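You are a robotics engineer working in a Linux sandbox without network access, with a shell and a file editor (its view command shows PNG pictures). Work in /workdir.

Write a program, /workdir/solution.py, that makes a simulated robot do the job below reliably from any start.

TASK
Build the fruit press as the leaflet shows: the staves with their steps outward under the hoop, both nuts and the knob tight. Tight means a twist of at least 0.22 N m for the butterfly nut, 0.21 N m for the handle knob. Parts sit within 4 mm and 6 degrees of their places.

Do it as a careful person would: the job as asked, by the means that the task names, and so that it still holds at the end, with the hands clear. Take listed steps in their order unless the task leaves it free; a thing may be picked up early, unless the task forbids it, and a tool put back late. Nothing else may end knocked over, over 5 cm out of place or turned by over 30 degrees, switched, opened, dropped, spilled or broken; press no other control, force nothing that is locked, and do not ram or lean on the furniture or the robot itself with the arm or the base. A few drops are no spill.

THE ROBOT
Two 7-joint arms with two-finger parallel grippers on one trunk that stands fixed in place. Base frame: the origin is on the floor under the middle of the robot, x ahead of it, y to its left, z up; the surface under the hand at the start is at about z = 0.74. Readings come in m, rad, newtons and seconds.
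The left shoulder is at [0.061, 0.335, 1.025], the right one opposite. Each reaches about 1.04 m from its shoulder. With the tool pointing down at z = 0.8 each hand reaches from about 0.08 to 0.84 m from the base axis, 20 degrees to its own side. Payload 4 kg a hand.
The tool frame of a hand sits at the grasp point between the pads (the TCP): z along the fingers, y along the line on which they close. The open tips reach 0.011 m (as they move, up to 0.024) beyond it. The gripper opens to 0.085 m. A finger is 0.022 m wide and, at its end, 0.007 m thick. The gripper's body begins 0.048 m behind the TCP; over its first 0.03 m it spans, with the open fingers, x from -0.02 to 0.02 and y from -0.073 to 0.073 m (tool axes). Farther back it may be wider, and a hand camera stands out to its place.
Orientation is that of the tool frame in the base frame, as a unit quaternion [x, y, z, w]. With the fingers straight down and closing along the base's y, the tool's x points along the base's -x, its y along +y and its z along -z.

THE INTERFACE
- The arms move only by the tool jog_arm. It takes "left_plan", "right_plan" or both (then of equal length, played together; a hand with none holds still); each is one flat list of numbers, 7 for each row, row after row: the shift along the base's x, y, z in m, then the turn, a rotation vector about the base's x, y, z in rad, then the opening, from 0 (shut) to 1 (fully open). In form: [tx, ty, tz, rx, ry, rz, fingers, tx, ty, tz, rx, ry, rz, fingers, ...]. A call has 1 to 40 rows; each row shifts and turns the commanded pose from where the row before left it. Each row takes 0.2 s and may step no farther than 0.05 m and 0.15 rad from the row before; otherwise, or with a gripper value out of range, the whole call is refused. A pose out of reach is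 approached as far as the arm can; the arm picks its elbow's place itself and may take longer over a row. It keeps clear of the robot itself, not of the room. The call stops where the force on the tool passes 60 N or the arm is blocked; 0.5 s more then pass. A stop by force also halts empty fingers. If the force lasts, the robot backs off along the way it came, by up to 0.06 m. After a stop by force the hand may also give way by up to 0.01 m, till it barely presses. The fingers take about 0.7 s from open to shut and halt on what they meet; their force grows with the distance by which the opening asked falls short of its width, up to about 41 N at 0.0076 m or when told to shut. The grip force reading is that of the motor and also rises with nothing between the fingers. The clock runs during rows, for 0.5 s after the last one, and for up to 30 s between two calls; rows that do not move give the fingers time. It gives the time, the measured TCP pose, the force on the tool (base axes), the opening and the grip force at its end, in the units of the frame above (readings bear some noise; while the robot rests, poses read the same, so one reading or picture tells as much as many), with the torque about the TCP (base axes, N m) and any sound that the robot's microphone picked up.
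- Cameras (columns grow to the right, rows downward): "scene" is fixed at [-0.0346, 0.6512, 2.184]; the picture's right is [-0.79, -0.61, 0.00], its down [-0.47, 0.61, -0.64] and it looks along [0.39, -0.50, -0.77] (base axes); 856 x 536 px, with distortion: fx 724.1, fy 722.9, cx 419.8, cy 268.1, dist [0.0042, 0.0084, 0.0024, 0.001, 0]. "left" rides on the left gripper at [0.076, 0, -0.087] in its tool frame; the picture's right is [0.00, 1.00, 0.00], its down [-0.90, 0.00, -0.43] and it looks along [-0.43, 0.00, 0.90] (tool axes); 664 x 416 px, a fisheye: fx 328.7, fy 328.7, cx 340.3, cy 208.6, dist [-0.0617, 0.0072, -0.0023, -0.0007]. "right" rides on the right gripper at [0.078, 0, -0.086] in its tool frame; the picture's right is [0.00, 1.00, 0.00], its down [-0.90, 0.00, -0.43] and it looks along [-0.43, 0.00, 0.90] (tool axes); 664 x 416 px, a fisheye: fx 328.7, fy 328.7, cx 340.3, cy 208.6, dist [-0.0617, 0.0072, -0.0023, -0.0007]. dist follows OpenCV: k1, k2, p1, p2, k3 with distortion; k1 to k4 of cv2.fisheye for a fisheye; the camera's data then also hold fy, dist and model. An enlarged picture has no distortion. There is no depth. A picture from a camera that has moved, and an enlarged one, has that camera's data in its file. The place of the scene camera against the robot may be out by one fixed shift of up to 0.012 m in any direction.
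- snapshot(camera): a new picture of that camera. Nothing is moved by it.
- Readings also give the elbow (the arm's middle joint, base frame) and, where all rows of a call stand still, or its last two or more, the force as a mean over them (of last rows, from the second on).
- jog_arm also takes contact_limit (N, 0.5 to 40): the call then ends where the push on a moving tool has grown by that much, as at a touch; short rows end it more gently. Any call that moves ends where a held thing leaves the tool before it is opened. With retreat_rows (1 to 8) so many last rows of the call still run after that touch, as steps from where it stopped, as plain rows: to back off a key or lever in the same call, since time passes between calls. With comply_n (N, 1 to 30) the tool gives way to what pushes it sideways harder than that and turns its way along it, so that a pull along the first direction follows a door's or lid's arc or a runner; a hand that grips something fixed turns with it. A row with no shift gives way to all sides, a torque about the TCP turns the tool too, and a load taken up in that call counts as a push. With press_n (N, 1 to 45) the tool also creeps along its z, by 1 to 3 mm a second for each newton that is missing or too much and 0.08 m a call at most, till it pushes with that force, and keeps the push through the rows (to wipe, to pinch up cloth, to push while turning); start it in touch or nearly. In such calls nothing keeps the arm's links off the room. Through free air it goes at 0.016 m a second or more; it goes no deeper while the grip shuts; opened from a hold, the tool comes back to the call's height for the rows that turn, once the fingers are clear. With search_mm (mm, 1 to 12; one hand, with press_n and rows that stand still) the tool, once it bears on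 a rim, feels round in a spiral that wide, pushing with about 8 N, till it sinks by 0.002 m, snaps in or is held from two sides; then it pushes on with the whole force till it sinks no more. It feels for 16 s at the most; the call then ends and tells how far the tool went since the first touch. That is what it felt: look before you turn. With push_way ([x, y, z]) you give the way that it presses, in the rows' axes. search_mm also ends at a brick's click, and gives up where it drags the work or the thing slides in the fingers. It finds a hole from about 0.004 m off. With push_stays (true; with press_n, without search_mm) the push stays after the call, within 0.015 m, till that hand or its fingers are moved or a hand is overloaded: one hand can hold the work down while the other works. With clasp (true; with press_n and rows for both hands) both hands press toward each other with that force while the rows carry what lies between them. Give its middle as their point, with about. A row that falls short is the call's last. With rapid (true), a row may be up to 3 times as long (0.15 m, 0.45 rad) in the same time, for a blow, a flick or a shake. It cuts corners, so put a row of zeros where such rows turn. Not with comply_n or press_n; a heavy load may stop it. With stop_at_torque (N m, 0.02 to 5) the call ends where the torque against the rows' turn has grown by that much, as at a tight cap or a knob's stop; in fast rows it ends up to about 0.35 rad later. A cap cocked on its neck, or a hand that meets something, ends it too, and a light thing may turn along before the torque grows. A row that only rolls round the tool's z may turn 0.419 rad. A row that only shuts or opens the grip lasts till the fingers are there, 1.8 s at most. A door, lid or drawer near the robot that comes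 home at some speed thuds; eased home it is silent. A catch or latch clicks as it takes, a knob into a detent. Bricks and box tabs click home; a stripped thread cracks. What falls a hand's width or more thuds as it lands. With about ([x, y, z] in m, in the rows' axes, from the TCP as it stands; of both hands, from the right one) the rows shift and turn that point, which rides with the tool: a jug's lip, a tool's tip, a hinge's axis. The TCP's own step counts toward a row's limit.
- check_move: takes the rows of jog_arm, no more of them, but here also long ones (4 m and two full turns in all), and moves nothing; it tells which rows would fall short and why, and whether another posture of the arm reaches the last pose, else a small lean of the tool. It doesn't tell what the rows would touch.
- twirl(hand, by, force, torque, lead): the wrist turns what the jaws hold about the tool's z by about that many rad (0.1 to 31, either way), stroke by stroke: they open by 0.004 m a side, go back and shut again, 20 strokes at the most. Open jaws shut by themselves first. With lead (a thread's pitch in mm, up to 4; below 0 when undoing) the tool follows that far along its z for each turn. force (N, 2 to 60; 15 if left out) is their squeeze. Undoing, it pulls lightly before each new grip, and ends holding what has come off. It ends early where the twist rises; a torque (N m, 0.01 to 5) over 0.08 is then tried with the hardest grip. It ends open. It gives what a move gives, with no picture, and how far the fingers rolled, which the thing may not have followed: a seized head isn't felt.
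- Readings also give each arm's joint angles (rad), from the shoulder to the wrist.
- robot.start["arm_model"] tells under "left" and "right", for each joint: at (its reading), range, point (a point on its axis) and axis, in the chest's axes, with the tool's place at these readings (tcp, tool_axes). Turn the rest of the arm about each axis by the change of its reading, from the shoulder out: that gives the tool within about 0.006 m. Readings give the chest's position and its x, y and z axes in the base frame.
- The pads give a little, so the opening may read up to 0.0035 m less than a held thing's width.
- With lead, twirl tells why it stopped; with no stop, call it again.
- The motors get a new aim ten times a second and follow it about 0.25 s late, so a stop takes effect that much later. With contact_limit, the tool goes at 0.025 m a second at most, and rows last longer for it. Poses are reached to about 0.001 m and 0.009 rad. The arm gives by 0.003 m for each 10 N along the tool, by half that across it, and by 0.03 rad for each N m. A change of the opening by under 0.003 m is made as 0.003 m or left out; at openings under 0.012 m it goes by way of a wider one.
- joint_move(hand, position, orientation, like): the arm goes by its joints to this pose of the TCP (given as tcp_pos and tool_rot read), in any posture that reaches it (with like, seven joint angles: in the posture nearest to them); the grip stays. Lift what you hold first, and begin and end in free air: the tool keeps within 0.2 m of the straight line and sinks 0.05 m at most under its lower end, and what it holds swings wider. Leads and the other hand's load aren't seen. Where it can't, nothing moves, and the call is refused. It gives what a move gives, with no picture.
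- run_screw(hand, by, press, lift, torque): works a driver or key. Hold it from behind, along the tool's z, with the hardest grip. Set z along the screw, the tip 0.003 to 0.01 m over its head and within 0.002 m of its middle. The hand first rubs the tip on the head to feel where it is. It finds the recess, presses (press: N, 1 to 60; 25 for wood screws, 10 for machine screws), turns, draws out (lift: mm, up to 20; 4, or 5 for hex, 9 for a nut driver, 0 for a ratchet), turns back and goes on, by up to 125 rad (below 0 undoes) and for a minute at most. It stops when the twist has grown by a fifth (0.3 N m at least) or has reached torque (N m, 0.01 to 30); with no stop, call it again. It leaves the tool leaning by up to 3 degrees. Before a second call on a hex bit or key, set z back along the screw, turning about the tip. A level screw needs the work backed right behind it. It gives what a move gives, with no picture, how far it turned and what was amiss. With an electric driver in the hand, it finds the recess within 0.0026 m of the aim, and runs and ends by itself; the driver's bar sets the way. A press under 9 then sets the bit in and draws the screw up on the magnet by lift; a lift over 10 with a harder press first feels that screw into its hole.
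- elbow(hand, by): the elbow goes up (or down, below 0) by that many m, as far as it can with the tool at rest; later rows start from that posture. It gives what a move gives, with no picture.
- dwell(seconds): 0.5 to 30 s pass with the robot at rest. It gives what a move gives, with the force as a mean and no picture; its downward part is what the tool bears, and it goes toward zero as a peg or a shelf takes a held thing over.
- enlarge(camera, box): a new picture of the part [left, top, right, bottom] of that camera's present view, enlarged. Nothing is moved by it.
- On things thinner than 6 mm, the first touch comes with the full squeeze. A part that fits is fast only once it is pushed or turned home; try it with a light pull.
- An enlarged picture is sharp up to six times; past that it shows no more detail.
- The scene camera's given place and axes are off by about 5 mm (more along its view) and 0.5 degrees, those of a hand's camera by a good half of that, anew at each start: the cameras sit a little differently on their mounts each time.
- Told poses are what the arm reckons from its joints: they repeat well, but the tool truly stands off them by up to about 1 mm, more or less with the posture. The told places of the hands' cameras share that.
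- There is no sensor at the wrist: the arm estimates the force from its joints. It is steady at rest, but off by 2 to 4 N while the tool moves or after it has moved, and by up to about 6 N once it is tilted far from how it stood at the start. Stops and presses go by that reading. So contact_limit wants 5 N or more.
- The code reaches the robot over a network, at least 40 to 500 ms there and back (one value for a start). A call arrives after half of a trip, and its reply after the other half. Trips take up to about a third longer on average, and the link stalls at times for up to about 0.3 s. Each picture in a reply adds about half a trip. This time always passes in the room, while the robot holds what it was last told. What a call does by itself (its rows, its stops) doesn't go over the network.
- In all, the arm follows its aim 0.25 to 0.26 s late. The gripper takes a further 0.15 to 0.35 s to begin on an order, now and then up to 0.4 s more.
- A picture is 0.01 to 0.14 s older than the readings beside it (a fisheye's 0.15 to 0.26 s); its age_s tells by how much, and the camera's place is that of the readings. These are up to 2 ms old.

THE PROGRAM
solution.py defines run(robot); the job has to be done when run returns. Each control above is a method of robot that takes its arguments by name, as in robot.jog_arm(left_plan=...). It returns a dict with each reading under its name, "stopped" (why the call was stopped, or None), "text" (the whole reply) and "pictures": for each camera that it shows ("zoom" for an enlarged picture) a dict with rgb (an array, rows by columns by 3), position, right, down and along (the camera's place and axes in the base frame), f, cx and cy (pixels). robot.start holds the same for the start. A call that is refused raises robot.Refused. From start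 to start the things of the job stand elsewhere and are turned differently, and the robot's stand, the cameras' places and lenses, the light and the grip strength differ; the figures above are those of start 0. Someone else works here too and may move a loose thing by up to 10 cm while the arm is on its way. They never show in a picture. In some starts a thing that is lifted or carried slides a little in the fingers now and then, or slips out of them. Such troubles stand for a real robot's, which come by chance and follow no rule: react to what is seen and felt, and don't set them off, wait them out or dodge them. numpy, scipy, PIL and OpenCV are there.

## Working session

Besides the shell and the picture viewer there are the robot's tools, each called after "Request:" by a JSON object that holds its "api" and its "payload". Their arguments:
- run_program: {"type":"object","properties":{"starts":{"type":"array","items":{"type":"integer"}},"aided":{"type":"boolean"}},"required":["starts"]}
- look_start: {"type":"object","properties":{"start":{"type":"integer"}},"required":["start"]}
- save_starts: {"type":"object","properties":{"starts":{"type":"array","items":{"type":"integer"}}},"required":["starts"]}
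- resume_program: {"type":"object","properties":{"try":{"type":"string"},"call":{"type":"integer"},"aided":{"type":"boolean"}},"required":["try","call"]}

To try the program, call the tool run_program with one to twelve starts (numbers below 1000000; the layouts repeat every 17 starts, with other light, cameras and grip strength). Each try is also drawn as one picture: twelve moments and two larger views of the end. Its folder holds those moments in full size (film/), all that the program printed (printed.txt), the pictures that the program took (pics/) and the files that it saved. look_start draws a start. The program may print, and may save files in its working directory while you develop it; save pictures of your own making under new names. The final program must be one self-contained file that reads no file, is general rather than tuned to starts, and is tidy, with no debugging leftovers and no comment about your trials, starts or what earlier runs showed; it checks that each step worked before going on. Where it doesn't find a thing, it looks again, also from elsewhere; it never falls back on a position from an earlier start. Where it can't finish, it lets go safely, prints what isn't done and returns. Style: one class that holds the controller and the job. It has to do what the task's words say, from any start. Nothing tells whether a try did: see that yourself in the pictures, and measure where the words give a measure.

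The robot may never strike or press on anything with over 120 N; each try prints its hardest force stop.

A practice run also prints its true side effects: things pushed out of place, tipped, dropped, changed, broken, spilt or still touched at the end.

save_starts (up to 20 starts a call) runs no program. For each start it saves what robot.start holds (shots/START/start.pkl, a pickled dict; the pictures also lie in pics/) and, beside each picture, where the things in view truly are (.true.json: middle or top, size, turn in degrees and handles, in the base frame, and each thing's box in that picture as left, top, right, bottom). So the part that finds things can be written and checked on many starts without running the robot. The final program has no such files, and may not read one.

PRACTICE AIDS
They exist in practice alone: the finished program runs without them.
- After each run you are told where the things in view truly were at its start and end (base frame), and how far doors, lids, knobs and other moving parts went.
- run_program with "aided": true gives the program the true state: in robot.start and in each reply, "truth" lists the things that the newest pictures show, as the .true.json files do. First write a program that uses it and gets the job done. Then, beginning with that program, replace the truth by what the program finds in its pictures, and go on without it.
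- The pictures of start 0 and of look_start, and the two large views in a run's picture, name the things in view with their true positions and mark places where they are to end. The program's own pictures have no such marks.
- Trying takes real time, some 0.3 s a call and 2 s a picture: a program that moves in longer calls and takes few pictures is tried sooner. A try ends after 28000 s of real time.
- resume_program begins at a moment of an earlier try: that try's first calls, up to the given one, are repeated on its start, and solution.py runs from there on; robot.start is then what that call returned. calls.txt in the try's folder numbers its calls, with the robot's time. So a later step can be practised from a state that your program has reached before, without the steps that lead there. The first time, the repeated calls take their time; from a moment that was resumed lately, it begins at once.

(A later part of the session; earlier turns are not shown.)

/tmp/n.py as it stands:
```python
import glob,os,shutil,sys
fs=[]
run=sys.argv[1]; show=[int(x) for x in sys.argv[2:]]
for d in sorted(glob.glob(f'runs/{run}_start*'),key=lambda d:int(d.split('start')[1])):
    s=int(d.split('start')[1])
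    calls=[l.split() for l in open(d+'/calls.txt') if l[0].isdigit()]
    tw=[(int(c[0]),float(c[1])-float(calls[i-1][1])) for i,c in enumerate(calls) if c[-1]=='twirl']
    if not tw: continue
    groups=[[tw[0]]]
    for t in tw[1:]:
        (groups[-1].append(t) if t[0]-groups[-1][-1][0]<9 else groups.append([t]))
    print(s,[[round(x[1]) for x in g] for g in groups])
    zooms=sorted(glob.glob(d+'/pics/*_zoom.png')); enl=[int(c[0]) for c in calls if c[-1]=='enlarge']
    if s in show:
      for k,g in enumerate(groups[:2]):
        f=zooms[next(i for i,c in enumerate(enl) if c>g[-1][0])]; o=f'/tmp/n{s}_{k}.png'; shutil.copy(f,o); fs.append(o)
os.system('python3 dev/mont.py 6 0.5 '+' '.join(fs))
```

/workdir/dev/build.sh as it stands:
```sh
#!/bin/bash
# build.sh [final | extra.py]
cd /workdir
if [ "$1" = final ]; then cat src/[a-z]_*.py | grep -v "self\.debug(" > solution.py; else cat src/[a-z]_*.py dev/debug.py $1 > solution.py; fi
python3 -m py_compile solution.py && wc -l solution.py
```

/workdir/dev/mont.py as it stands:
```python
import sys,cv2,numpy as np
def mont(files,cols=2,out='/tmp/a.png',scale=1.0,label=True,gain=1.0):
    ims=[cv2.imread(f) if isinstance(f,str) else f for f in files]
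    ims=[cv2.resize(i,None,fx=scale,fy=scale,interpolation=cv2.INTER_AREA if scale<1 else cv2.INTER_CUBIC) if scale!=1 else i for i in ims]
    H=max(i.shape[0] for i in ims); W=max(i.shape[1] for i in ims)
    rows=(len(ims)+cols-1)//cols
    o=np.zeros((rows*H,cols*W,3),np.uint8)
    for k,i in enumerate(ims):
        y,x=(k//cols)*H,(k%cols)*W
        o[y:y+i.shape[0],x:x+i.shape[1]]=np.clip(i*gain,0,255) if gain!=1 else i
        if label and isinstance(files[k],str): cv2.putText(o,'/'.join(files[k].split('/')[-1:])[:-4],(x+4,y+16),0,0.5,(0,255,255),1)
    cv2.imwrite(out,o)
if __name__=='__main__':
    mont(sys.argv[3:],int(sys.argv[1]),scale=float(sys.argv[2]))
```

View /tmp/a.png

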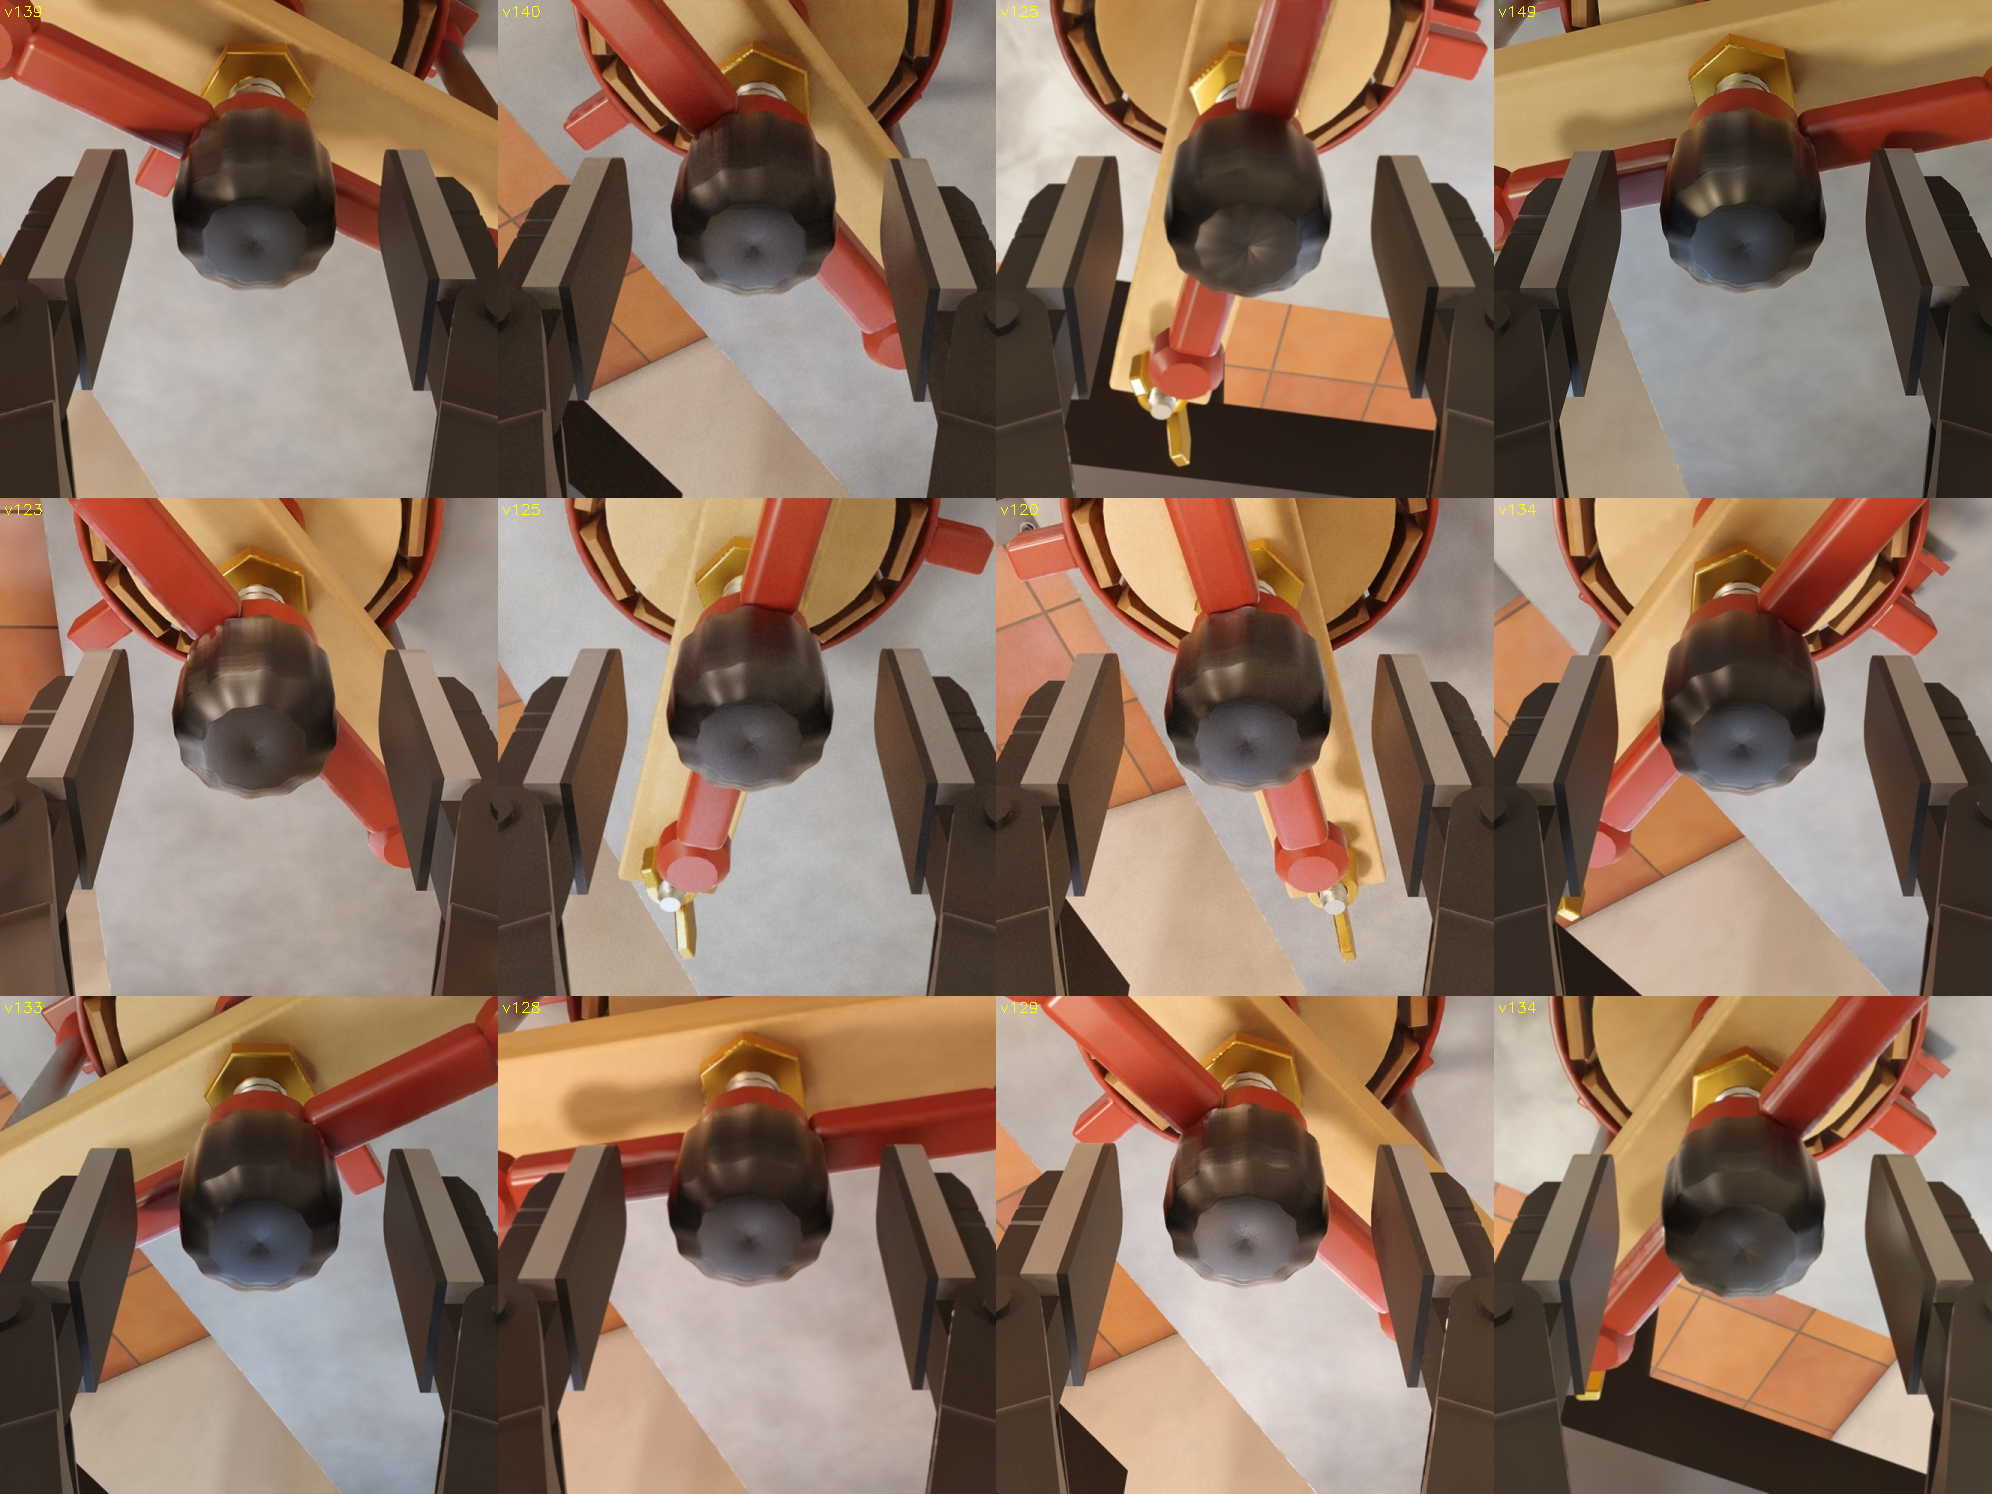

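```bash
cd /workdir; dev/build.sh final; cmp solution.py /tmp/solution_050.py && echo same; grep -n "debug\|open(\|pickle\|imwrite\|truth" solution.py; awk 'length>120' solution.py | wc -l; python3 -m pyflakes solution.py 2>&1 | head; grep -n "#" solution.py | cut -c1-140
```

```text
1780 solution.py
same
1350:    def route_into_open(self, thing):
1487:        option = self.route_into_open(thing) if self.bulk([thing])[:, 2].max() < TABLE + 0.05 else None
0
python3.13: No module named pyflakes
24:# ---------------------------------------------------------------- poses
71:# ---------------------------------------------------------------- solid models
178:# ---------------------------------------------------------------- the parts
260:# ---------------------------------------------------------------- the robot
373:# ---------------------------------------------------------------- how the parts are held and where they go
434:# A nut runs down its stud by the tips of its wings; round its hub, the pads' edges can drive the wings hard.
442:# The knob is too round for its outline to tell how it lies, so every way of resting on two lobes is tried.
445:# The leaflet's steps: what is done, with which kind of part, and every way it may sit, in the basin's frame.
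459:# For each part: the height above its seat at which it begins to engage.
462:# For each thing: the colour by which it is sought, and the headings that are tried, in degrees.
469:# ---------------------------------------------------------------- pictures
609:# ---------------------------------------------------------------- maps of the table
775:# ---------------------------------------------------------------- the controller and the job
812:    # ------------------------------------------------------------ what is where
861:    # ------------------------------------------------------------ moving
965:    # ------------------------------------------------------------ seeing
1263:    # ------------------------------------------------------------ planning
1419:    # ------------------------------------------------------------ handling
1653:    # ------------------------------------------------------------ the job
1695:            # The most awkward part goes first, while the most seats are still open to it.
```

Request:
{"api": "run_program", "payload": {"starts": [158,159,160,161,162,163,164,165,166,167,168,169]}}

```text
start 158: the program ran to its end; ended at 1494 s after 458 calls; force stops 0; side effects: none; picture: runs/053_start158/film.png
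truly, at the start (base frame, m): press basin middle [0.514, 0.08, 0.829], turned 177.0 degrees; stave middle [0.576, 0.418, 0.796], turned 93.0 degrees; stave middle [0.577, 0.382, 0.796], turned 93.0 degrees; stave middle [0.579, 0.346, 0.796], turned 93.0 degrees; stave middle [0.581, 0.31, 0.796], turned 93.0 degrees; stave middle [0.582, 0.274, 0.796], turned 93.0 degrees; stave middle [0.693, 0.357, 0.796], turned 83.0 degrees; stave middle [0.689, 0.321, 0.796], turned 83.0 degrees; stave middle [0.685, 0.285, 0.796], turned 83.0 degrees; stave middle [0.68, 0.25, 0.796], turned 83.0 degrees; stave middle [0.676, 0.214, 0.796], turned 83.0 degrees; hoop middle [0.424, 0.345, 0.748], turned -43.0 degrees; press beam middle [0.695, -0.204, 0.796], turned -80.0 degrees; press handle middle [0.515, -0.225, 0.746], turned 93.0 degrees; butterfly nut middle [0.41, -0.323, 0.75], turned 52.0 degrees; butterfly nut middle [0.458, -0.134, 0.75], turned 122.0 degrees
truly, at the end (base frame, m): press basin middle [0.514, 0.08, 0.829], turned 177.0 degrees; stave middle [0.509, 0.009, 0.8], turned 177.0 degrees; stave middle [0.543, 0.018, 0.8], turned -147.0 degrees; stave middle [0.483, 0.111, 0.8], turned 32.0 degrees; stave middle [0.548, 0.107, 0.8], turned -39.0 degrees; stave middle [0.564, 0.044, 0.8], turned -112.0 degrees; stave middle [0.477, 0.022, 0.8], turned 141.0 degrees; stave middle [0.459, 0.05, 0.8], turned 105.0 degrees; stave middle [0.461, 0.084, 0.8], turned 69.0 degrees; stave middle [0.567, 0.078, 0.8], turned -75.0 degrees; hoop middle [0.513, 0.065, 0.837], turned -3.0 degrees; press beam middle [0.512, 0.065, 0.896], turned 177.0 degrees; press handle middle [0.513, 0.065, 0.935], turned -3.0 degrees; butterfly nut middle [0.415, 0.07,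 0.912], turned 100.0 degrees; butterfly nut middle [0.611, 0.059, 0.912], turned 29.0 degrees; handle knob middle [0.512, 0.065, 0.951], turned 71.0 degrees
The press is built.

start 159: the program ran to its end; ended at 1511 s after 535 calls; force stops 0; side effects: none; picture: runs/053_start159/film.png
truly, at the start (base frame, m): press basin middle [0.652, -0.012, 0.829], turned 166.0 degrees; stave middle [0.638, 0.301, 0.796], turned 86.0 degrees; stave middle [0.636, 0.265, 0.796], turned 86.0 degrees; stave middle [0.633, 0.229, 0.796], turned 86.0 degrees; stave middle [0.63, 0.193, 0.796], turned 86.0 degrees; stave middle [0.628, 0.157, 0.796], turned 86.0 degrees; stave middle [0.765, 0.306, 0.796], turned 82.0 degrees; stave middle [0.76, 0.27, 0.796], turned 82.0 degrees; stave middle [0.755, 0.234, 0.796], turned 82.0 degrees; stave middle [0.75, 0.199, 0.796], turned 82.0 degrees; stave middle [0.745, 0.163, 0.796], turned 82.0 degrees; hoop middle [0.518, 0.277, 0.748], turned -171.0 degrees; press beam middle [0.663, -0.281, 0.796], turned 81.0 degrees; press handle middle [0.465, -0.266, 0.746], turned 77.0 degrees; butterfly nut middle [0.522, -0.195, 0.75], turned -82.0 degrees; butterfly nut middle [0.542, -0.436, 0.75], turned 115.0 degrees
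truly, at the end (base frame, m): press basin middle [0.576, -0.009, 0.829], turned 159.0 degrees; stave middle [0.527, 0.011, 0.8], turned 51.0 degrees; stave middle [0.626, -0.026, 0.8], turned -93.0 degrees; stave middle [0.556, 0.03, 0.8], turned 15.0 degrees; stave middle [0.617, 0.007, 0.8], turned -57.0 degrees; stave middle [0.59, 0.028, 0.8], turned -20.0 degrees; stave middle [0.525, -0.054, 0.8], turned 123.0 degrees; stave middle [0.585, -0.077, 0.8], turned -165.0 degrees; stave middle [0.614, -0.058, 0.8], turned -128.0 degrees; stave middle [0.515, -0.021, 0.8], turned 87.0 degrees; stave middle [0.551, -0.076, 0.8], turned 159.0 degrees; hoop middle [0.57, -0.024, 0.837], turned 159.0 degrees; press beam middle [0.57, -0.023, 0.896], turned -21.0 degrees; press handle middle [0.571, -0.023, 0.935], turned -20.0 degrees; butterfly nut middle [0.662, -0.058, 0.912], turned -95.0 degrees; butterfly nut middle [0.479, 0.011, 0.912], turned 99.0 degrees
Setback: the knob is not where it was.
The press is built.

start 160: the program ran to its end; ended at 1336 s after 459 calls; force stops 0; side effects: none; picture: runs/053_start160/film.png
truly, at the start (base frame, m): press basin middle [0.577, -0.015, 0.829], turned -93.0 degrees; stave middle [0.62, 0.311, 0.796], turned 95.0 degrees; stave middle [0.622, 0.275, 0.796], turned 95.0 degrees; stave middle [0.625, 0.24, 0.796], turned 95.0 degrees; stave middle [0.628, 0.204, 0.796], turned 95.0 degrees; stave middle [0.631, 0.168, 0.796], turned 95.0 degrees; stave middle [0.72, 0.292, 0.796], turned 81.0 degrees; stave middle [0.714, 0.257, 0.796], turned 81.0 degrees; stave middle [0.708, 0.221, 0.796], turned 81.0 degrees; stave middle [0.703, 0.186, 0.796], turned 81.0 degrees; stave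 middle [0.697, 0.15, 0.796], turned 81.0 degrees; hoop middle [0.507, 0.219, 0.748], turned 171.0 degrees; press beam middle [0.751, -0.341, 0.796], turned -77.0 degrees; press handle middle [0.573, -0.223, 0.746], turned -110.0 degrees; butterfly nut middle [0.437, -0.164, 0.75], turned -68.0 degrees; butterfly nut middle [0.564, -0.324, 0.75], turned 166.0 degrees
truly, at the end (base frame, m): press basin middle [0.544, -0.021, 0.829], turned -93.0 degrees; stave middle [0.516, 0.013, 0.8], turned 51.0 degrees; stave middle [0.615, -0.025, 0.8], turned -93.0 degrees; stave middle [0.574, -0.075, 0.8], turned -165.0 degrees; stave middle [0.606, 0.008, 0.8], turned -57.0 degrees; stave middle [0.579, 0.03, 0.8], turned -21.0 degrees; stave middle [0.513, -0.052, 0.8], turned 123.0 degrees; stave middle [0.603, -0.056, 0.8], turned -129.0 degrees; stave middle [0.54, -0.073, 0.8], turned 159.0 degrees; stave middle [0.504, -0.019, 0.8], turned 87.0 degrees; stave middle [0.545, 0.032, 0.8], turned 15.0 degrees; hoop middle [0.56, -0.021, 0.837], turned 87.0 degrees; press beam middle [0.559, -0.022, 0.896], turned -93.0 degrees; press handle middle [0.559, -0.022, 0.935], turned 87.0 degrees; butterfly nut middle [0.564, 0.076, 0.912], turned -75.0 degrees; butterfly nut middle [0.554, -0.119, 0.912], turned 87.0 degrees
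The press is built.

start 161: the program ran to its end; ended at 2024 s after 712 calls; force stops 0; side effects: none; picture: runs/053_start161/film.png
truly, at the start (base frame, m): press basin middle [0.534, -0.129, 0.829], turned -180.0 degrees; stave middle [0.555, 0.18, 0.796], turned 87.0 degrees; stave middle [0.553, 0.144, 0.796], turned 87.0 degrees; stave middle [0.551, 0.108, 0.796], turned 87.0 degrees; stave middle [0.549, 0.072, 0.796], turned 87.0 degrees; stave middle [0.547, 0.036, 0.796], turned 87.0 degrees; stave middle [0.685, 0.168, 0.796], turned 72.0 degrees; stave middle [0.674, 0.134, 0.796], turned 72.0 degrees; stave middle [0.663, 0.1, 0.796], turned 72.0 degrees; stave middle [0.652, 0.065, 0.796], turned 72.0 degrees; stave middle [0.641, 0.031, 0.796], turned 72.0 degrees; hoop middle [0.433, 0.127, 0.748], turned -14.0 degrees; press beam middle [0.626, -0.428, 0.796], turned 71.0 degrees; press handle middle [0.423, -0.305, 0.746], turned -28.0 degrees; butterfly nut middle [0.385, -0.421, 0.75], turned 175.0 degrees; butterfly nut middle [0.483, -0.405, 0.75], turned 86.0 degrees
truly, at the end (base frame, m): press basin middle [0.492, -0.093, 0.829], turned -176.0 degrees; stave middle [0.523, -0.061, 0.8], turned -32.0 degrees; stave middle [0.439, -0.094, 0.8], turned 75.0 degrees; stave middle [0.458, -0.065, 0.8], turned 40.0 degrees; stave middle [0.547, -0.122, 0.8], turned -104.0 degrees; stave middle [0.529, -0.151, 0.8], turned -140.0 degrees; stave middle [0.464, -0.155, 0.8], turned 148.0 degrees; stave middle [0.442, -0.129, 0.8], turned 111.0 degrees; stave middle [0.489, -0.053, 0.8], turned 4.0 degrees; stave middle [0.497, -0.163, 0.8], turned -176.0 degrees; stave middle [0.545, -0.088, 0.8], turned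 -68.0 degrees; hoop middle [0.494, -0.108, 0.837], turned 4.0 degrees; press beam middle [0.494, -0.108, 0.896], turned 4.0 degrees; press handle middle [0.494, -0.107, 0.935], turned 4.0 degrees; butterfly nut middle [0.396, -0.115, 0.912], turned -85.0 degrees; butterfly nut middle [0.591, -0.102, 0.912], turned 80.0 degrees
Setback: the stave 3 left the fingers.
Setback: the stave 9 left the fingers.
Setback: the stave 9 is not where it was.
Setback: the beam is not where it was.
Setback: the handle left the fingers.
The press is built.

start 162: the program ran to its end; ended at 1427 s after 540 calls; force stops 0; side effects: none; picture: runs/053_start162/film.png
truly, at the start (base frame, m): press basin middle [0.489, -0.012, 0.829], turned -98.0 degrees; stave middle [0.529, 0.337, 0.796], turned 91.0 degrees; stave middle [0.529, 0.301, 0.796], turned 91.0 degrees; stave middle [0.53, 0.265, 0.796], turned 91.0 degrees; stave middle [0.531, 0.229, 0.796], turned 91.0 degrees; stave middle [0.532, 0.193, 0.796], turned 91.0 degrees; stave middle [0.701, 0.324, 0.796], turned 78.0 degrees; stave middle [0.694, 0.289, 0.796], turned 78.0 degrees; stave middle [0.686, 0.254, 0.796], turned 78.0 degrees; stave middle [0.679, 0.219, 0.796], turned 78.0 degrees; stave middle [0.671, 0.184, 0.796], turned 78.0 degrees; hoop middle [0.413, 0.252, 0.748], turned 169.0 degrees; press beam middle [0.728, -0.322, 0.796], turned -149.0 degrees; press handle middle [0.665, -0.022, 0.746], turned -119.0 degrees; butterfly nut middle [0.481, -0.255, 0.75], turned -37.0 degrees; butterfly nut middle [0.447, -0.197, 0.75], turned -146.0 degrees
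truly, at the end (base frame, m): press basin middle [0.488, -0.012, 0.829], turned -98.0 degrees; stave middle [0.464, 0.024, 0.8], turned 45.0 degrees; stave middle [0.558, -0.023, 0.8], turned -98.0 degrees; stave middle [0.553, 0.011, 0.8], turned -62.0 degrees; stave middle [0.543, -0.053, 0.8], turned -134.0 degrees; stave middle [0.529, 0.035, 0.8], turned -27.0 degrees; stave middle [0.479, -0.064, 0.8], turned 154.0 degrees; stave middle [0.455, -0.04, 0.8], turned 117.0 degrees; stave middle [0.513, -0.069, 0.8], turned -170.0 degrees; stave middle [0.449, -0.006, 0.8], turned 82.0 degrees; stave middle [0.494, 0.04, 0.8], turned 10.0 degrees; hoop middle [0.504, -0.015, 0.837], turned 81.0 degrees; press beam middle [0.504, -0.014, 0.896], turned 81.0 degrees; press handle middle [0.504, -0.014, 0.935], turned -99.0 degrees; butterfly nut middle [0.518, 0.083, 0.912], turned -84.0 degrees; butterfly nut middle [0.489, -0.111, 0.912], turned -160.0 degrees
Setback: the handle is not where it was.
Setback: the handle left the fingers.
The press is built.

start 163: the program ran to its end; ended at 1289 s after 455 calls; force stops 0; side effects: none; picture: runs/053_start163/film.png
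truly, at the start (base frame, m): press basin middle [0.636, -0.042, 0.829], turned -42.0 degrees; stave middle [0.575, 0.373, 0.796], turned 90.0 degrees; stave middle [0.575, 0.337, 0.796], turned 90.0 degrees; stave middle [0.575, 0.301, 0.796], turned 90.0 degrees; stave middle [0.575, 0.265, 0.796], turned 90.0 degrees; stave middle [0.574, 0.229, 0.796], turned 90.0 degrees; stave middle [0.744, 0.34, 0.796], turned 65.0 degrees; stave middle [0.729, 0.307, 0.796], turned 65.0 degrees; stave middle [0.714, 0.274, 0.796], turned 65.0 degrees; stave middle [0.699, 0.242, 0.796], turned 65.0 degrees; stave middle [0.683, 0.209, 0.796], turned 65.0 degrees; hoop middle [0.454, 0.349, 0.748], turned 163.0 degrees; press beam middle [0.809, -0.333, 0.796], turned 24.0 degrees; press handle middle [0.65, -0.337, 0.746], turned 94.0 degrees; butterfly nut middle [0.417, -0.047, 0.75], turned 57.0 degrees; butterfly nut middle [0.41, -0.275, 0.75], turned -159.0 degrees
truly, at the end (base frame, m): press basin middle [0.57, -0.009, 0.829], turned -48.0 degrees; stave middle [0.534, 0.029, 0.8], turned 59.0 degrees; stave middle [0.63, -0.027, 0.8], turned -120.0 degrees; stave middle [0.637, 0.006, 0.8], turned -85.0 degrees; stave middle [0.56, 0.052, 0.8], turned 24.0 degrees; stave middle [0.624, 0.038, 0.8], turned -48.0 degrees; stave middle [0.594, 0.055, 0.8], turned -12.0 degrees; stave middle [0.541, -0.036, 0.8], turned 131.0 degrees; stave middle [0.57, -0.053, 0.8], turned 168.0 degrees; stave middle [0.527, -0.005, 0.8], turned 95.0 degrees; stave middle [0.605, -0.05, 0.8], turned -156.0 degrees; hoop middle [0.583, 0.0, 0.837], turned 132.0 degrees; press beam middle [0.583, 0.001, 0.896], turned 132.0 degrees; press handle middle [0.583, 0.001, 0.935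], turned 132.0 degrees; butterfly nut middle [0.647, -0.072, 0.912], turned 86.0 degrees; butterfly nut middle [0.517, 0.074, 0.912], turned -77.0 degrees
The press is built.

start 164: the program ran to its end; ended at 1361 s after 496 calls; force stops 0; side effects: none; picture: runs/053_start164/film.png
truly, at the start (base frame, m): press basin middle [0.627, -0.104, 0.829], turned 94.0 degrees; stave middle [0.567, 0.21, 0.796], turned 93.0 degrees; stave middle [0.569, 0.174, 0.796], turned 93.0 degrees; stave middle [0.57, 0.138, 0.796], turned 93.0 degrees; stave middle [0.572, 0.102, 0.796], turned 93.0 degrees; stave middle [0.574, 0.066, 0.796], turned 93.0 degrees; stave middle [0.689, 0.272, 0.796], turned 73.0 degrees; stave middle [0.678, 0.238, 0.796], turned 73.0 degrees; stave middle [0.668, 0.203, 0.796], turned 73.0 degrees; stave middle [0.658, 0.169, 0.796], turned 73.0 degrees; stave middle [0.648, 0.134, 0.796], turned 73.0 degrees; hoop middle [0.432, 0.207, 0.748], turned -82.0 degrees; press beam middle [0.547, -0.454, 0.796], turned 57.0 degrees; press handle middle [0.423, -0.244, 0.746], turned 88.0 degrees; butterfly nut middle [0.38, -0.148, 0.75], turned 168.0 degrees; butterfly nut middle [0.738, -0.333, 0.75], turned -96.0 degrees
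truly, at the end (base frame, m): press basin middle [0.503, -0.08, 0.829], turned 92.0 degrees; stave middle [0.543, -0.078, 0.8], turned -88.0 degrees; stave middle [0.503, -0.027, 0.8], turned -15.0 degrees; stave middle [0.531, -0.046, 0.8], turned -52.0 degrees; stave middle [0.507, -0.132, 0.8], turned -160.0 degrees; stave middle [0.534, -0.111, 0.8], turned -124.0 degrees; stave middle [0.444, -0.115, 0.8], turned 128.0 degrees; stave middle [0.473, -0.134, 0.8], turned 164.0 degrees; stave middle [0.432, -0.083, 0.8], turned 92.0 degrees; stave middle [0.442, -0.05, 0.8], turned 56.0 degrees; stave middle [0.469, -0.028, 0.8], turned 20.0 degrees; hoop middle [0.489, -0.081, 0.837], turned -88.0 degrees; press beam middle [0.488, -0.08, 0.896], turned 92.0 degrees; press handle middle [0.489, -0.08, 0.935], turned 92.0 degrees; butterfly nut middle [0.492, -0.178, 0.912], turned 77.0 degrees; butterfly nut middle [0.484, 0.018, 0.912], turned -72.0 degrees
The press is built.

start 165: the program ran to its end; ended at 1382 s after 506 calls; force stops 0; side effects: none; picture: runs/053_start165/film.png
truly, at the start (base frame, m): press basin middle [0.629, 0.022, 0.829], turned 3.0 degrees; stave middle [0.584, 0.376, 0.796], turned 84.0 degrees; stave middle [0.58, 0.34, 0.796], turned 84.0 degrees; stave middle [0.577, 0.305, 0.796], turned 84.0 degrees; stave middle [0.573, 0.269, 0.796], turned 84.0 degrees; stave middle [0.569, 0.233, 0.796], turned 84.0 degrees; stave middle [0.649, 0.419, 0.796], turned 92.0 degrees; stave middle [0.651, 0.383, 0.796], turned 92.0 degrees; stave middle [0.652, 0.347, 0.796], turned 92.0 degrees; stave middle [0.653, 0.311, 0.796], turned 92.0 degrees; stave middle [0.654, 0.275, 0.796], turned 92.0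 degrees; hoop middle [0.422, 0.339, 0.748], turned 134.0 degrees; press beam middle [0.648, -0.247, 0.796], turned -94.0 degrees; press handle middle [0.513, -0.333, 0.746], turned 104.0 degrees; butterfly nut middle [0.405, 0.119, 0.75], turned 96.0 degrees; butterfly nut middle [0.477, -0.138, 0.75], turned -90.0 degrees
truly, at the end (base frame, m): press basin middle [0.548, -0.023, 0.829], turned -2.0 degrees; stave middle [0.497, 0.011, 0.8], turned 70.0 degrees; stave middle [0.496, -0.023, 0.8], turned 106.0 degrees; stave middle [0.58, -0.054, 0.8], turned -146.0 degrees; stave middle [0.518, 0.038, 0.8], turned 34.0 degrees; stave middle [0.551, 0.048, 0.8], turned -2.0 degrees; stave middle [0.515, -0.052, 0.8], turned 142.0 degrees; stave middle [0.547, -0.063, 0.8], turned 178.0 degrees; stave middle [0.601, -0.026, 0.8], turned -110.0 degrees; stave middle [0.602, 0.008, 0.8], turned -74.0 degrees; stave middle [0.583, 0.036, 0.8], turned -38.0 degrees; hoop middle [0.549, -0.007, 0.837], turned 178.0 degrees; press beam middle [0.549, -0.008, 0.896], turned 179.0 degrees; press handle middle [0.55, -0.008, 0.935], turned 178.0 degrees; butterfly nut middle [0.451, -0.004, 0.912], turned 13.0 degrees; butterfly nut middle [0.647, -0.011, 0.912], turned -91.0 degrees
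Setback: the knob is not where it was.
The press is built.

start 166: the program ran to its end; ended at 1785 s after 572 calls; force stops 0; side effects: none; picture: runs/053_start166/film.png
truly, at the start (base frame, m): press basin middle [0.656, 0.001, 0.829], turned 8.0 degrees; stave middle [0.69, 0.355, 0.796], turned 73.0 degrees; stave middle [0.68, 0.321, 0.796], turned 73.0 degrees; stave middle [0.669, 0.286, 0.796], turned 73.0 degrees; stave middle [0.659, 0.252, 0.796], turned 73.0 degrees; stave middle [0.649, 0.217, 0.796], turned 73.0 degrees; stave middle [0.753, 0.318, 0.796], turned 88.0 degrees; stave middle [0.752, 0.282, 0.796], turned 88.0 degrees; stave middle [0.75, 0.246, 0.796], turned 88.0 degrees; stave middle [0.748, 0.21, 0.796], turned 88.0 degrees; stave middle [0.747, 0.174, 0.796], turned 88.0 degrees; hoop middle [0.524, 0.303, 0.748], turned -160.0 degrees; press beam middle [0.779, -0.317, 0.796], turned 104.0 degrees; press handle middle [0.477, -0.103, 0.746], turned -113.0 degrees; butterfly nut middle [0.485, 0.034, 0.75], turned 124.0 degrees; butterfly nut middle [0.664, -0.193, 0.75], turned 22.0 degrees
truly, at the end (base frame, m): press basin middle [0.557, -0.047, 0.829], turned 1.0 degrees; stave middle [0.525, -0.076, 0.8], turned 145.0 degrees; stave middle [0.505, -0.049, 0.8], turned 109.0 degrees; stave middle [0.558, -0.086, 0.8], turned -179.0 degrees; stave middle [0.591, -0.075, 0.8], turned -143.0 degrees; stave middle [0.61, -0.047, 0.8], turned -107.0 degrees; stave middle [0.504, -0.015, 0.8], turned 73.0 degrees; stave middle [0.524, 0.013, 0.8], turned 37.0 degrees; stave middle [0.61, -0.013, 0.8], turned -71.0 degrees; stave middle [0.556, 0.024, 0.8], turned 1.0 degrees; stave middle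 [0.589, 0.014, 0.8], turned -35.0 degrees; hoop middle [0.558, -0.032, 0.837], turned -179.0 degrees; press beam middle [0.558, -0.031, 0.896], turned 1.0 degrees; press handle middle [0.558, -0.031, 0.935], turned -179.0 degrees; butterfly nut middle [0.655, -0.03, 0.912], turned 92.0 degrees; butterfly nut middle [0.459, -0.033, 0.912], turned 95.0 degrees
Setback: the nut 1 is not where it was.
The press is built.

start 167: the program ran to its end; ended at 1485 s after 471 calls; force stops 0; side effects: none; picture: runs/053_start167/film.png
truly, at the start (base frame, m): press basin middle [0.446, -0.074, 0.829], turned 128.0 degrees; stave middle [0.516, 0.259, 0.796], turned 68.0 degrees; stave middle [0.502, 0.225, 0.796], turned 68.0 degrees; stave middle [0.488, 0.192, 0.796], turned 68.0 degrees; stave middle [0.475, 0.159, 0.796], turned 68.0 degrees; stave middle [0.461, 0.125, 0.796], turned 68.0 degrees; stave middle [0.595, 0.284, 0.796], turned 90.0 degrees; stave middle [0.595, 0.248, 0.796], turned 90.0 degrees; stave middle [0.595, 0.212, 0.796], turned 90.0 degrees; stave middle [0.595, 0.176, 0.796], turned 90.0 degrees; stave middle [0.594, 0.14, 0.796], turned 90.0 degrees; hoop middle [0.714, 0.006, 0.748], turned -169.0 degrees; press beam middle [0.717, -0.305, 0.796], turned 98.0 degrees; press handle middle [0.541, -0.369, 0.746], turned -65.0 degrees; butterfly nut middle [0.394, -0.311, 0.75], turned 158.0 degrees; butterfly nut middle [0.635, -0.149, 0.75], turned -12.0 degrees
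truly, at the end (base frame, m): press basin middle [0.447, -0.074, 0.829], turned 128.0 degrees; stave middle [0.391, -0.117, 0.8], turned 128.0 degrees; stave middle [0.379, -0.085, 0.8], turned 91.0 degrees; stave middle [0.416, -0.031, 0.8], turned 19.0 degrees; stave middle [0.48, -0.114, 0.8], turned -124.0 degrees; stave middle [0.49, -0.082, 0.8], turned -88.0 degrees; stave middle [0.419, -0.136, 0.8], turned 164.0 degrees; stave middle [0.453, -0.135, 0.8], turned -160.0 degrees; stave middle [0.389, -0.052, 0.8], turned 56.0 degrees; stave middle [0.45, -0.03, 0.8], turned -16.0 degrees; stave middle [0.478, -0.05, 0.8], turned -52.0 degrees; hoop middle [0.434, -0.084, 0.837], turned -52.0 degrees; press beam middle [0.434, -0.083, 0.896], turned 127.0 degrees; press handle middle [0.434, -0.083, 0.935], turned -53.0 degrees; butterfly nut middle [0.374, -0.006, 0.912], turned -74.0 degrees; handle knob middle [0.434, -0.083, 0.951], turned 45.0 degrees
The press is built.

start 168: the program ran to its end; ended at 1364 s after 483 calls; force stops 0; side effects: none; picture: runs/053_start168/film.png
truly, at the start (base frame, m): press basin middle [0.6, -0.011, 0.829], turned -119.0 degrees; stave middle [0.629, 0.318, 0.796], turned 87.0 degrees; stave middle [0.627, 0.282, 0.796], turned 87.0 degrees; stave middle [0.625, 0.246, 0.796], turned 87.0 degrees; stave middle [0.623, 0.21, 0.796], turned 87.0 degrees; stave middle [0.62, 0.174, 0.796], turned 87.0 degrees; stave middle [0.705, 0.353, 0.796], turned 95.0 degrees; stave middle [0.708, 0.317, 0.796], turned 95.0 degrees; stave middle [0.711, 0.281, 0.796], turned 95.0 degrees; stave middle [0.714, 0.245, 0.796], turned 95.0 degrees; stave middle [0.717, 0.21, 0.796], turned 95.0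 degrees; hoop middle [0.481, 0.271, 0.748], turned -50.0 degrees; press beam middle [0.685, -0.283, 0.796], turned 7.0 degrees; press handle middle [0.416, -0.29, 0.746], turned 90.0 degrees; butterfly nut middle [0.473, -0.418, 0.75], turned -84.0 degrees; butterfly nut middle [0.417, 0.094, 0.75], turned 120.0 degrees
truly, at the end (base frame, m): press basin middle [0.538, -0.023, 0.829], turned -123.0 degrees; stave middle [0.536, -0.085, 0.8], turned 165.0 degrees; stave middle [0.606, -0.028, 0.8], turned -87.0 degrees; stave middle [0.57, -0.083, 0.8], turned -159.0 degrees; stave middle [0.507, -0.066, 0.8], turned 129.0 degrees; stave middle [0.531, 0.021, 0.8], turned 21.0 degrees; stave middle [0.593, 0.004, 0.8], turned -51.0 degrees; stave middle [0.597, -0.061, 0.8], turned -123.0 degrees; stave middle [0.504, -0.001, 0.8], turned 57.0 degrees; stave middle [0.565, 0.022, 0.8], turned -15.0 degrees; stave middle [0.495, -0.034, 0.8], turned 92.0 degrees; hoop middle [0.552, -0.032, 0.837], turned -123.0 degrees; press beam middle [0.551, -0.03, 0.896], turned 57.0 degrees; press handle middle [0.551, -0.031, 0.935], turned 57.0 degrees; butterfly nut middle [0.497, -0.113, 0.912], turned 86.0 degrees; handle knob middle [0.551, -0.03, 0.951], turned 74.0 degrees
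The press is built.

start 169: the program ran to its end; ended at 1394 s after 460 calls; force stops 0; side effects: none; picture: runs/053_start169/film.png
truly, at the start (base frame, m): press basin middle [0.455, -0.052, 0.829], turned 83.0 degrees; stave middle [0.584, 0.294, 0.796], turned 89.0 degrees; stave middle [0.584, 0.258, 0.796], turned 89.0 degrees; stave middle [0.583, 0.222, 0.796], turned 89.0 degrees; stave middle [0.583, 0.186, 0.796], turned 89.0 degrees; stave middle [0.582, 0.15, 0.796], turned 89.0 degrees; stave middle [0.669, 0.253, 0.796], turned 87.0 degrees; stave middle [0.667, 0.217, 0.796], turned 87.0 degrees; stave middle [0.665, 0.181, 0.796], turned 87.0 degrees; stave middle [0.663, 0.145, 0.796], turned 87.0 degrees; stave middle [0.661, 0.109, 0.796], turned 87.0 degrees; hoop middle [0.437, 0.2, 0.748], turned 114.0 degrees; press beam middle [0.729, -0.364, 0.796], turned -160.0 degrees; press handle middle [0.518, -0.326, 0.746], turned -94.0 degrees; butterfly nut middle [0.702, -0.045, 0.75], turned 137.0 degrees; butterfly nut middle [0.46, -0.246, 0.75], turned 104.0 degrees
truly, at the end (base frame, m): press basin middle [0.455, -0.052, 0.829], turned 83.0 degrees; stave middle [0.391, -0.076, 0.8], turned 119.0 degrees; stave middle [0.384, -0.043, 0.8], turned 83.0 degrees; stave middle [0.479, -0.088, 0.8], turned -133.0 degrees; stave middle [0.488, -0.023, 0.8], turned -61.0 degrees; stave middle [0.463, 0.0, 0.8], turned -25.0 degrees; stave middle [0.416, -0.1, 0.8], turned 155.0 degrees; stave middle [0.399, -0.012, 0.8], turned 47.0 degrees; stave middle [0.45, -0.104, 0.8], turned -169.0 degrees; stave middle [0.494, -0.057, 0.8], turned -97.0 degrees; stave middle [0.429, 0.005, 0.8], turned 11.0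 degrees; hoop middle [0.44, -0.049, 0.837], turned 83.0 degrees; press beam middle [0.439, -0.05, 0.896], turned 83.0 degrees; press handle middle [0.44, -0.05, 0.935], turned -97.0 degrees; butterfly nut middle [0.427, -0.147, 0.912], turned 89.0 degrees; butterfly nut middle [0.452, 0.047, 0.912], turned 63.0 degrees
The press is built.
```

```bash
cd /workdir; cmp solution.py /tmp/solution_050.py && echo "solution.py is the clean build"; python3 /tmp/n.py 053 167 168 158 161 2>&1 | cut -c1-160; cp /tmp/a.png /tmp/nuts.png; fs=""; for s in 158 159 160 161 162 163 164 165 166 167 168 169; do cp $(ls runs/053_start$s/pics/*_zoom.png | tail -1) /tmp/k$s.png; fs="$fs /tmp/k$s.png"; done; python3 dev/mont.py 4 0.6 $fs
```

```text
solution.py is the clean build
158 [[52, 52, 9, 9, 9, 9, 16, 12], [51, 61, 9, 10, 9, 9, 16, 12], [50, 50, 50, 13, 13]]
159 [[51, 50, 9, 9, 9, 9, 15, 12], [61, 61, 9, 9, 9, 9, 16, 12], [50, 49, 49, 14, 14]]
160 [[51, 50, 9, 9, 9, 9, 16, 12], [61, 62, 9, 9, 9, 9, 16, 12], [51, 50, 50, 13, 13]]
161 [[62, 54, 9, 9, 9, 9, 17, 12], [62, 62, 9, 9, 9, 9, 16, 12], [52, 52, 52, 12, 13, 13]]
162 [[62, 61, 9, 9, 9, 9, 16, 12], [51, 52, 9, 9, 9, 9, 16, 12], [50, 50, 50, 12, 12]]
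163 [[61, 62, 9, 9, 9, 9, 16, 12], [60, 61, 9, 9, 9, 9, 16, 12], [49, 50, 50, 12, 12]]
164 [[53, 52, 9, 9, 9, 9, 16, 12], [52, 51, 9, 9, 9, 9, 15, 12], [51, 50, 50, 13, 12]]
165 [[51, 50, 9, 9, 9, 9, 15, 12], [61, 61, 9, 9, 9, 9, 16, 12], [50, 50, 49, 14, 13]]
166 [[52, 51, 9, 9, 9, 9, 16, 12], [61, 62, 9, 9, 9, 9, 16, 12], [50, 50, 50, 19, 19, 13, 20, 21, 12, 12]]
167 [[53, 52, 9, 9, 10, 9, 16, 12], [54, 54, 9, 9, 9, 9, 16, 12], [54, 52, 52, 14, 12]]
168 [[52, 51, 9, 9, 9, 9, 16, 12], [61, 61, 9, 9, 9, 9, 15, 12], [51, 51, 51, 13, 12]]
169 [[53, 53, 9, 9, 9, 9, 16, 12], [52, 52, 9, 9, 9, 9, 16, 12], [52, 52, 52, 12, 12]]
```

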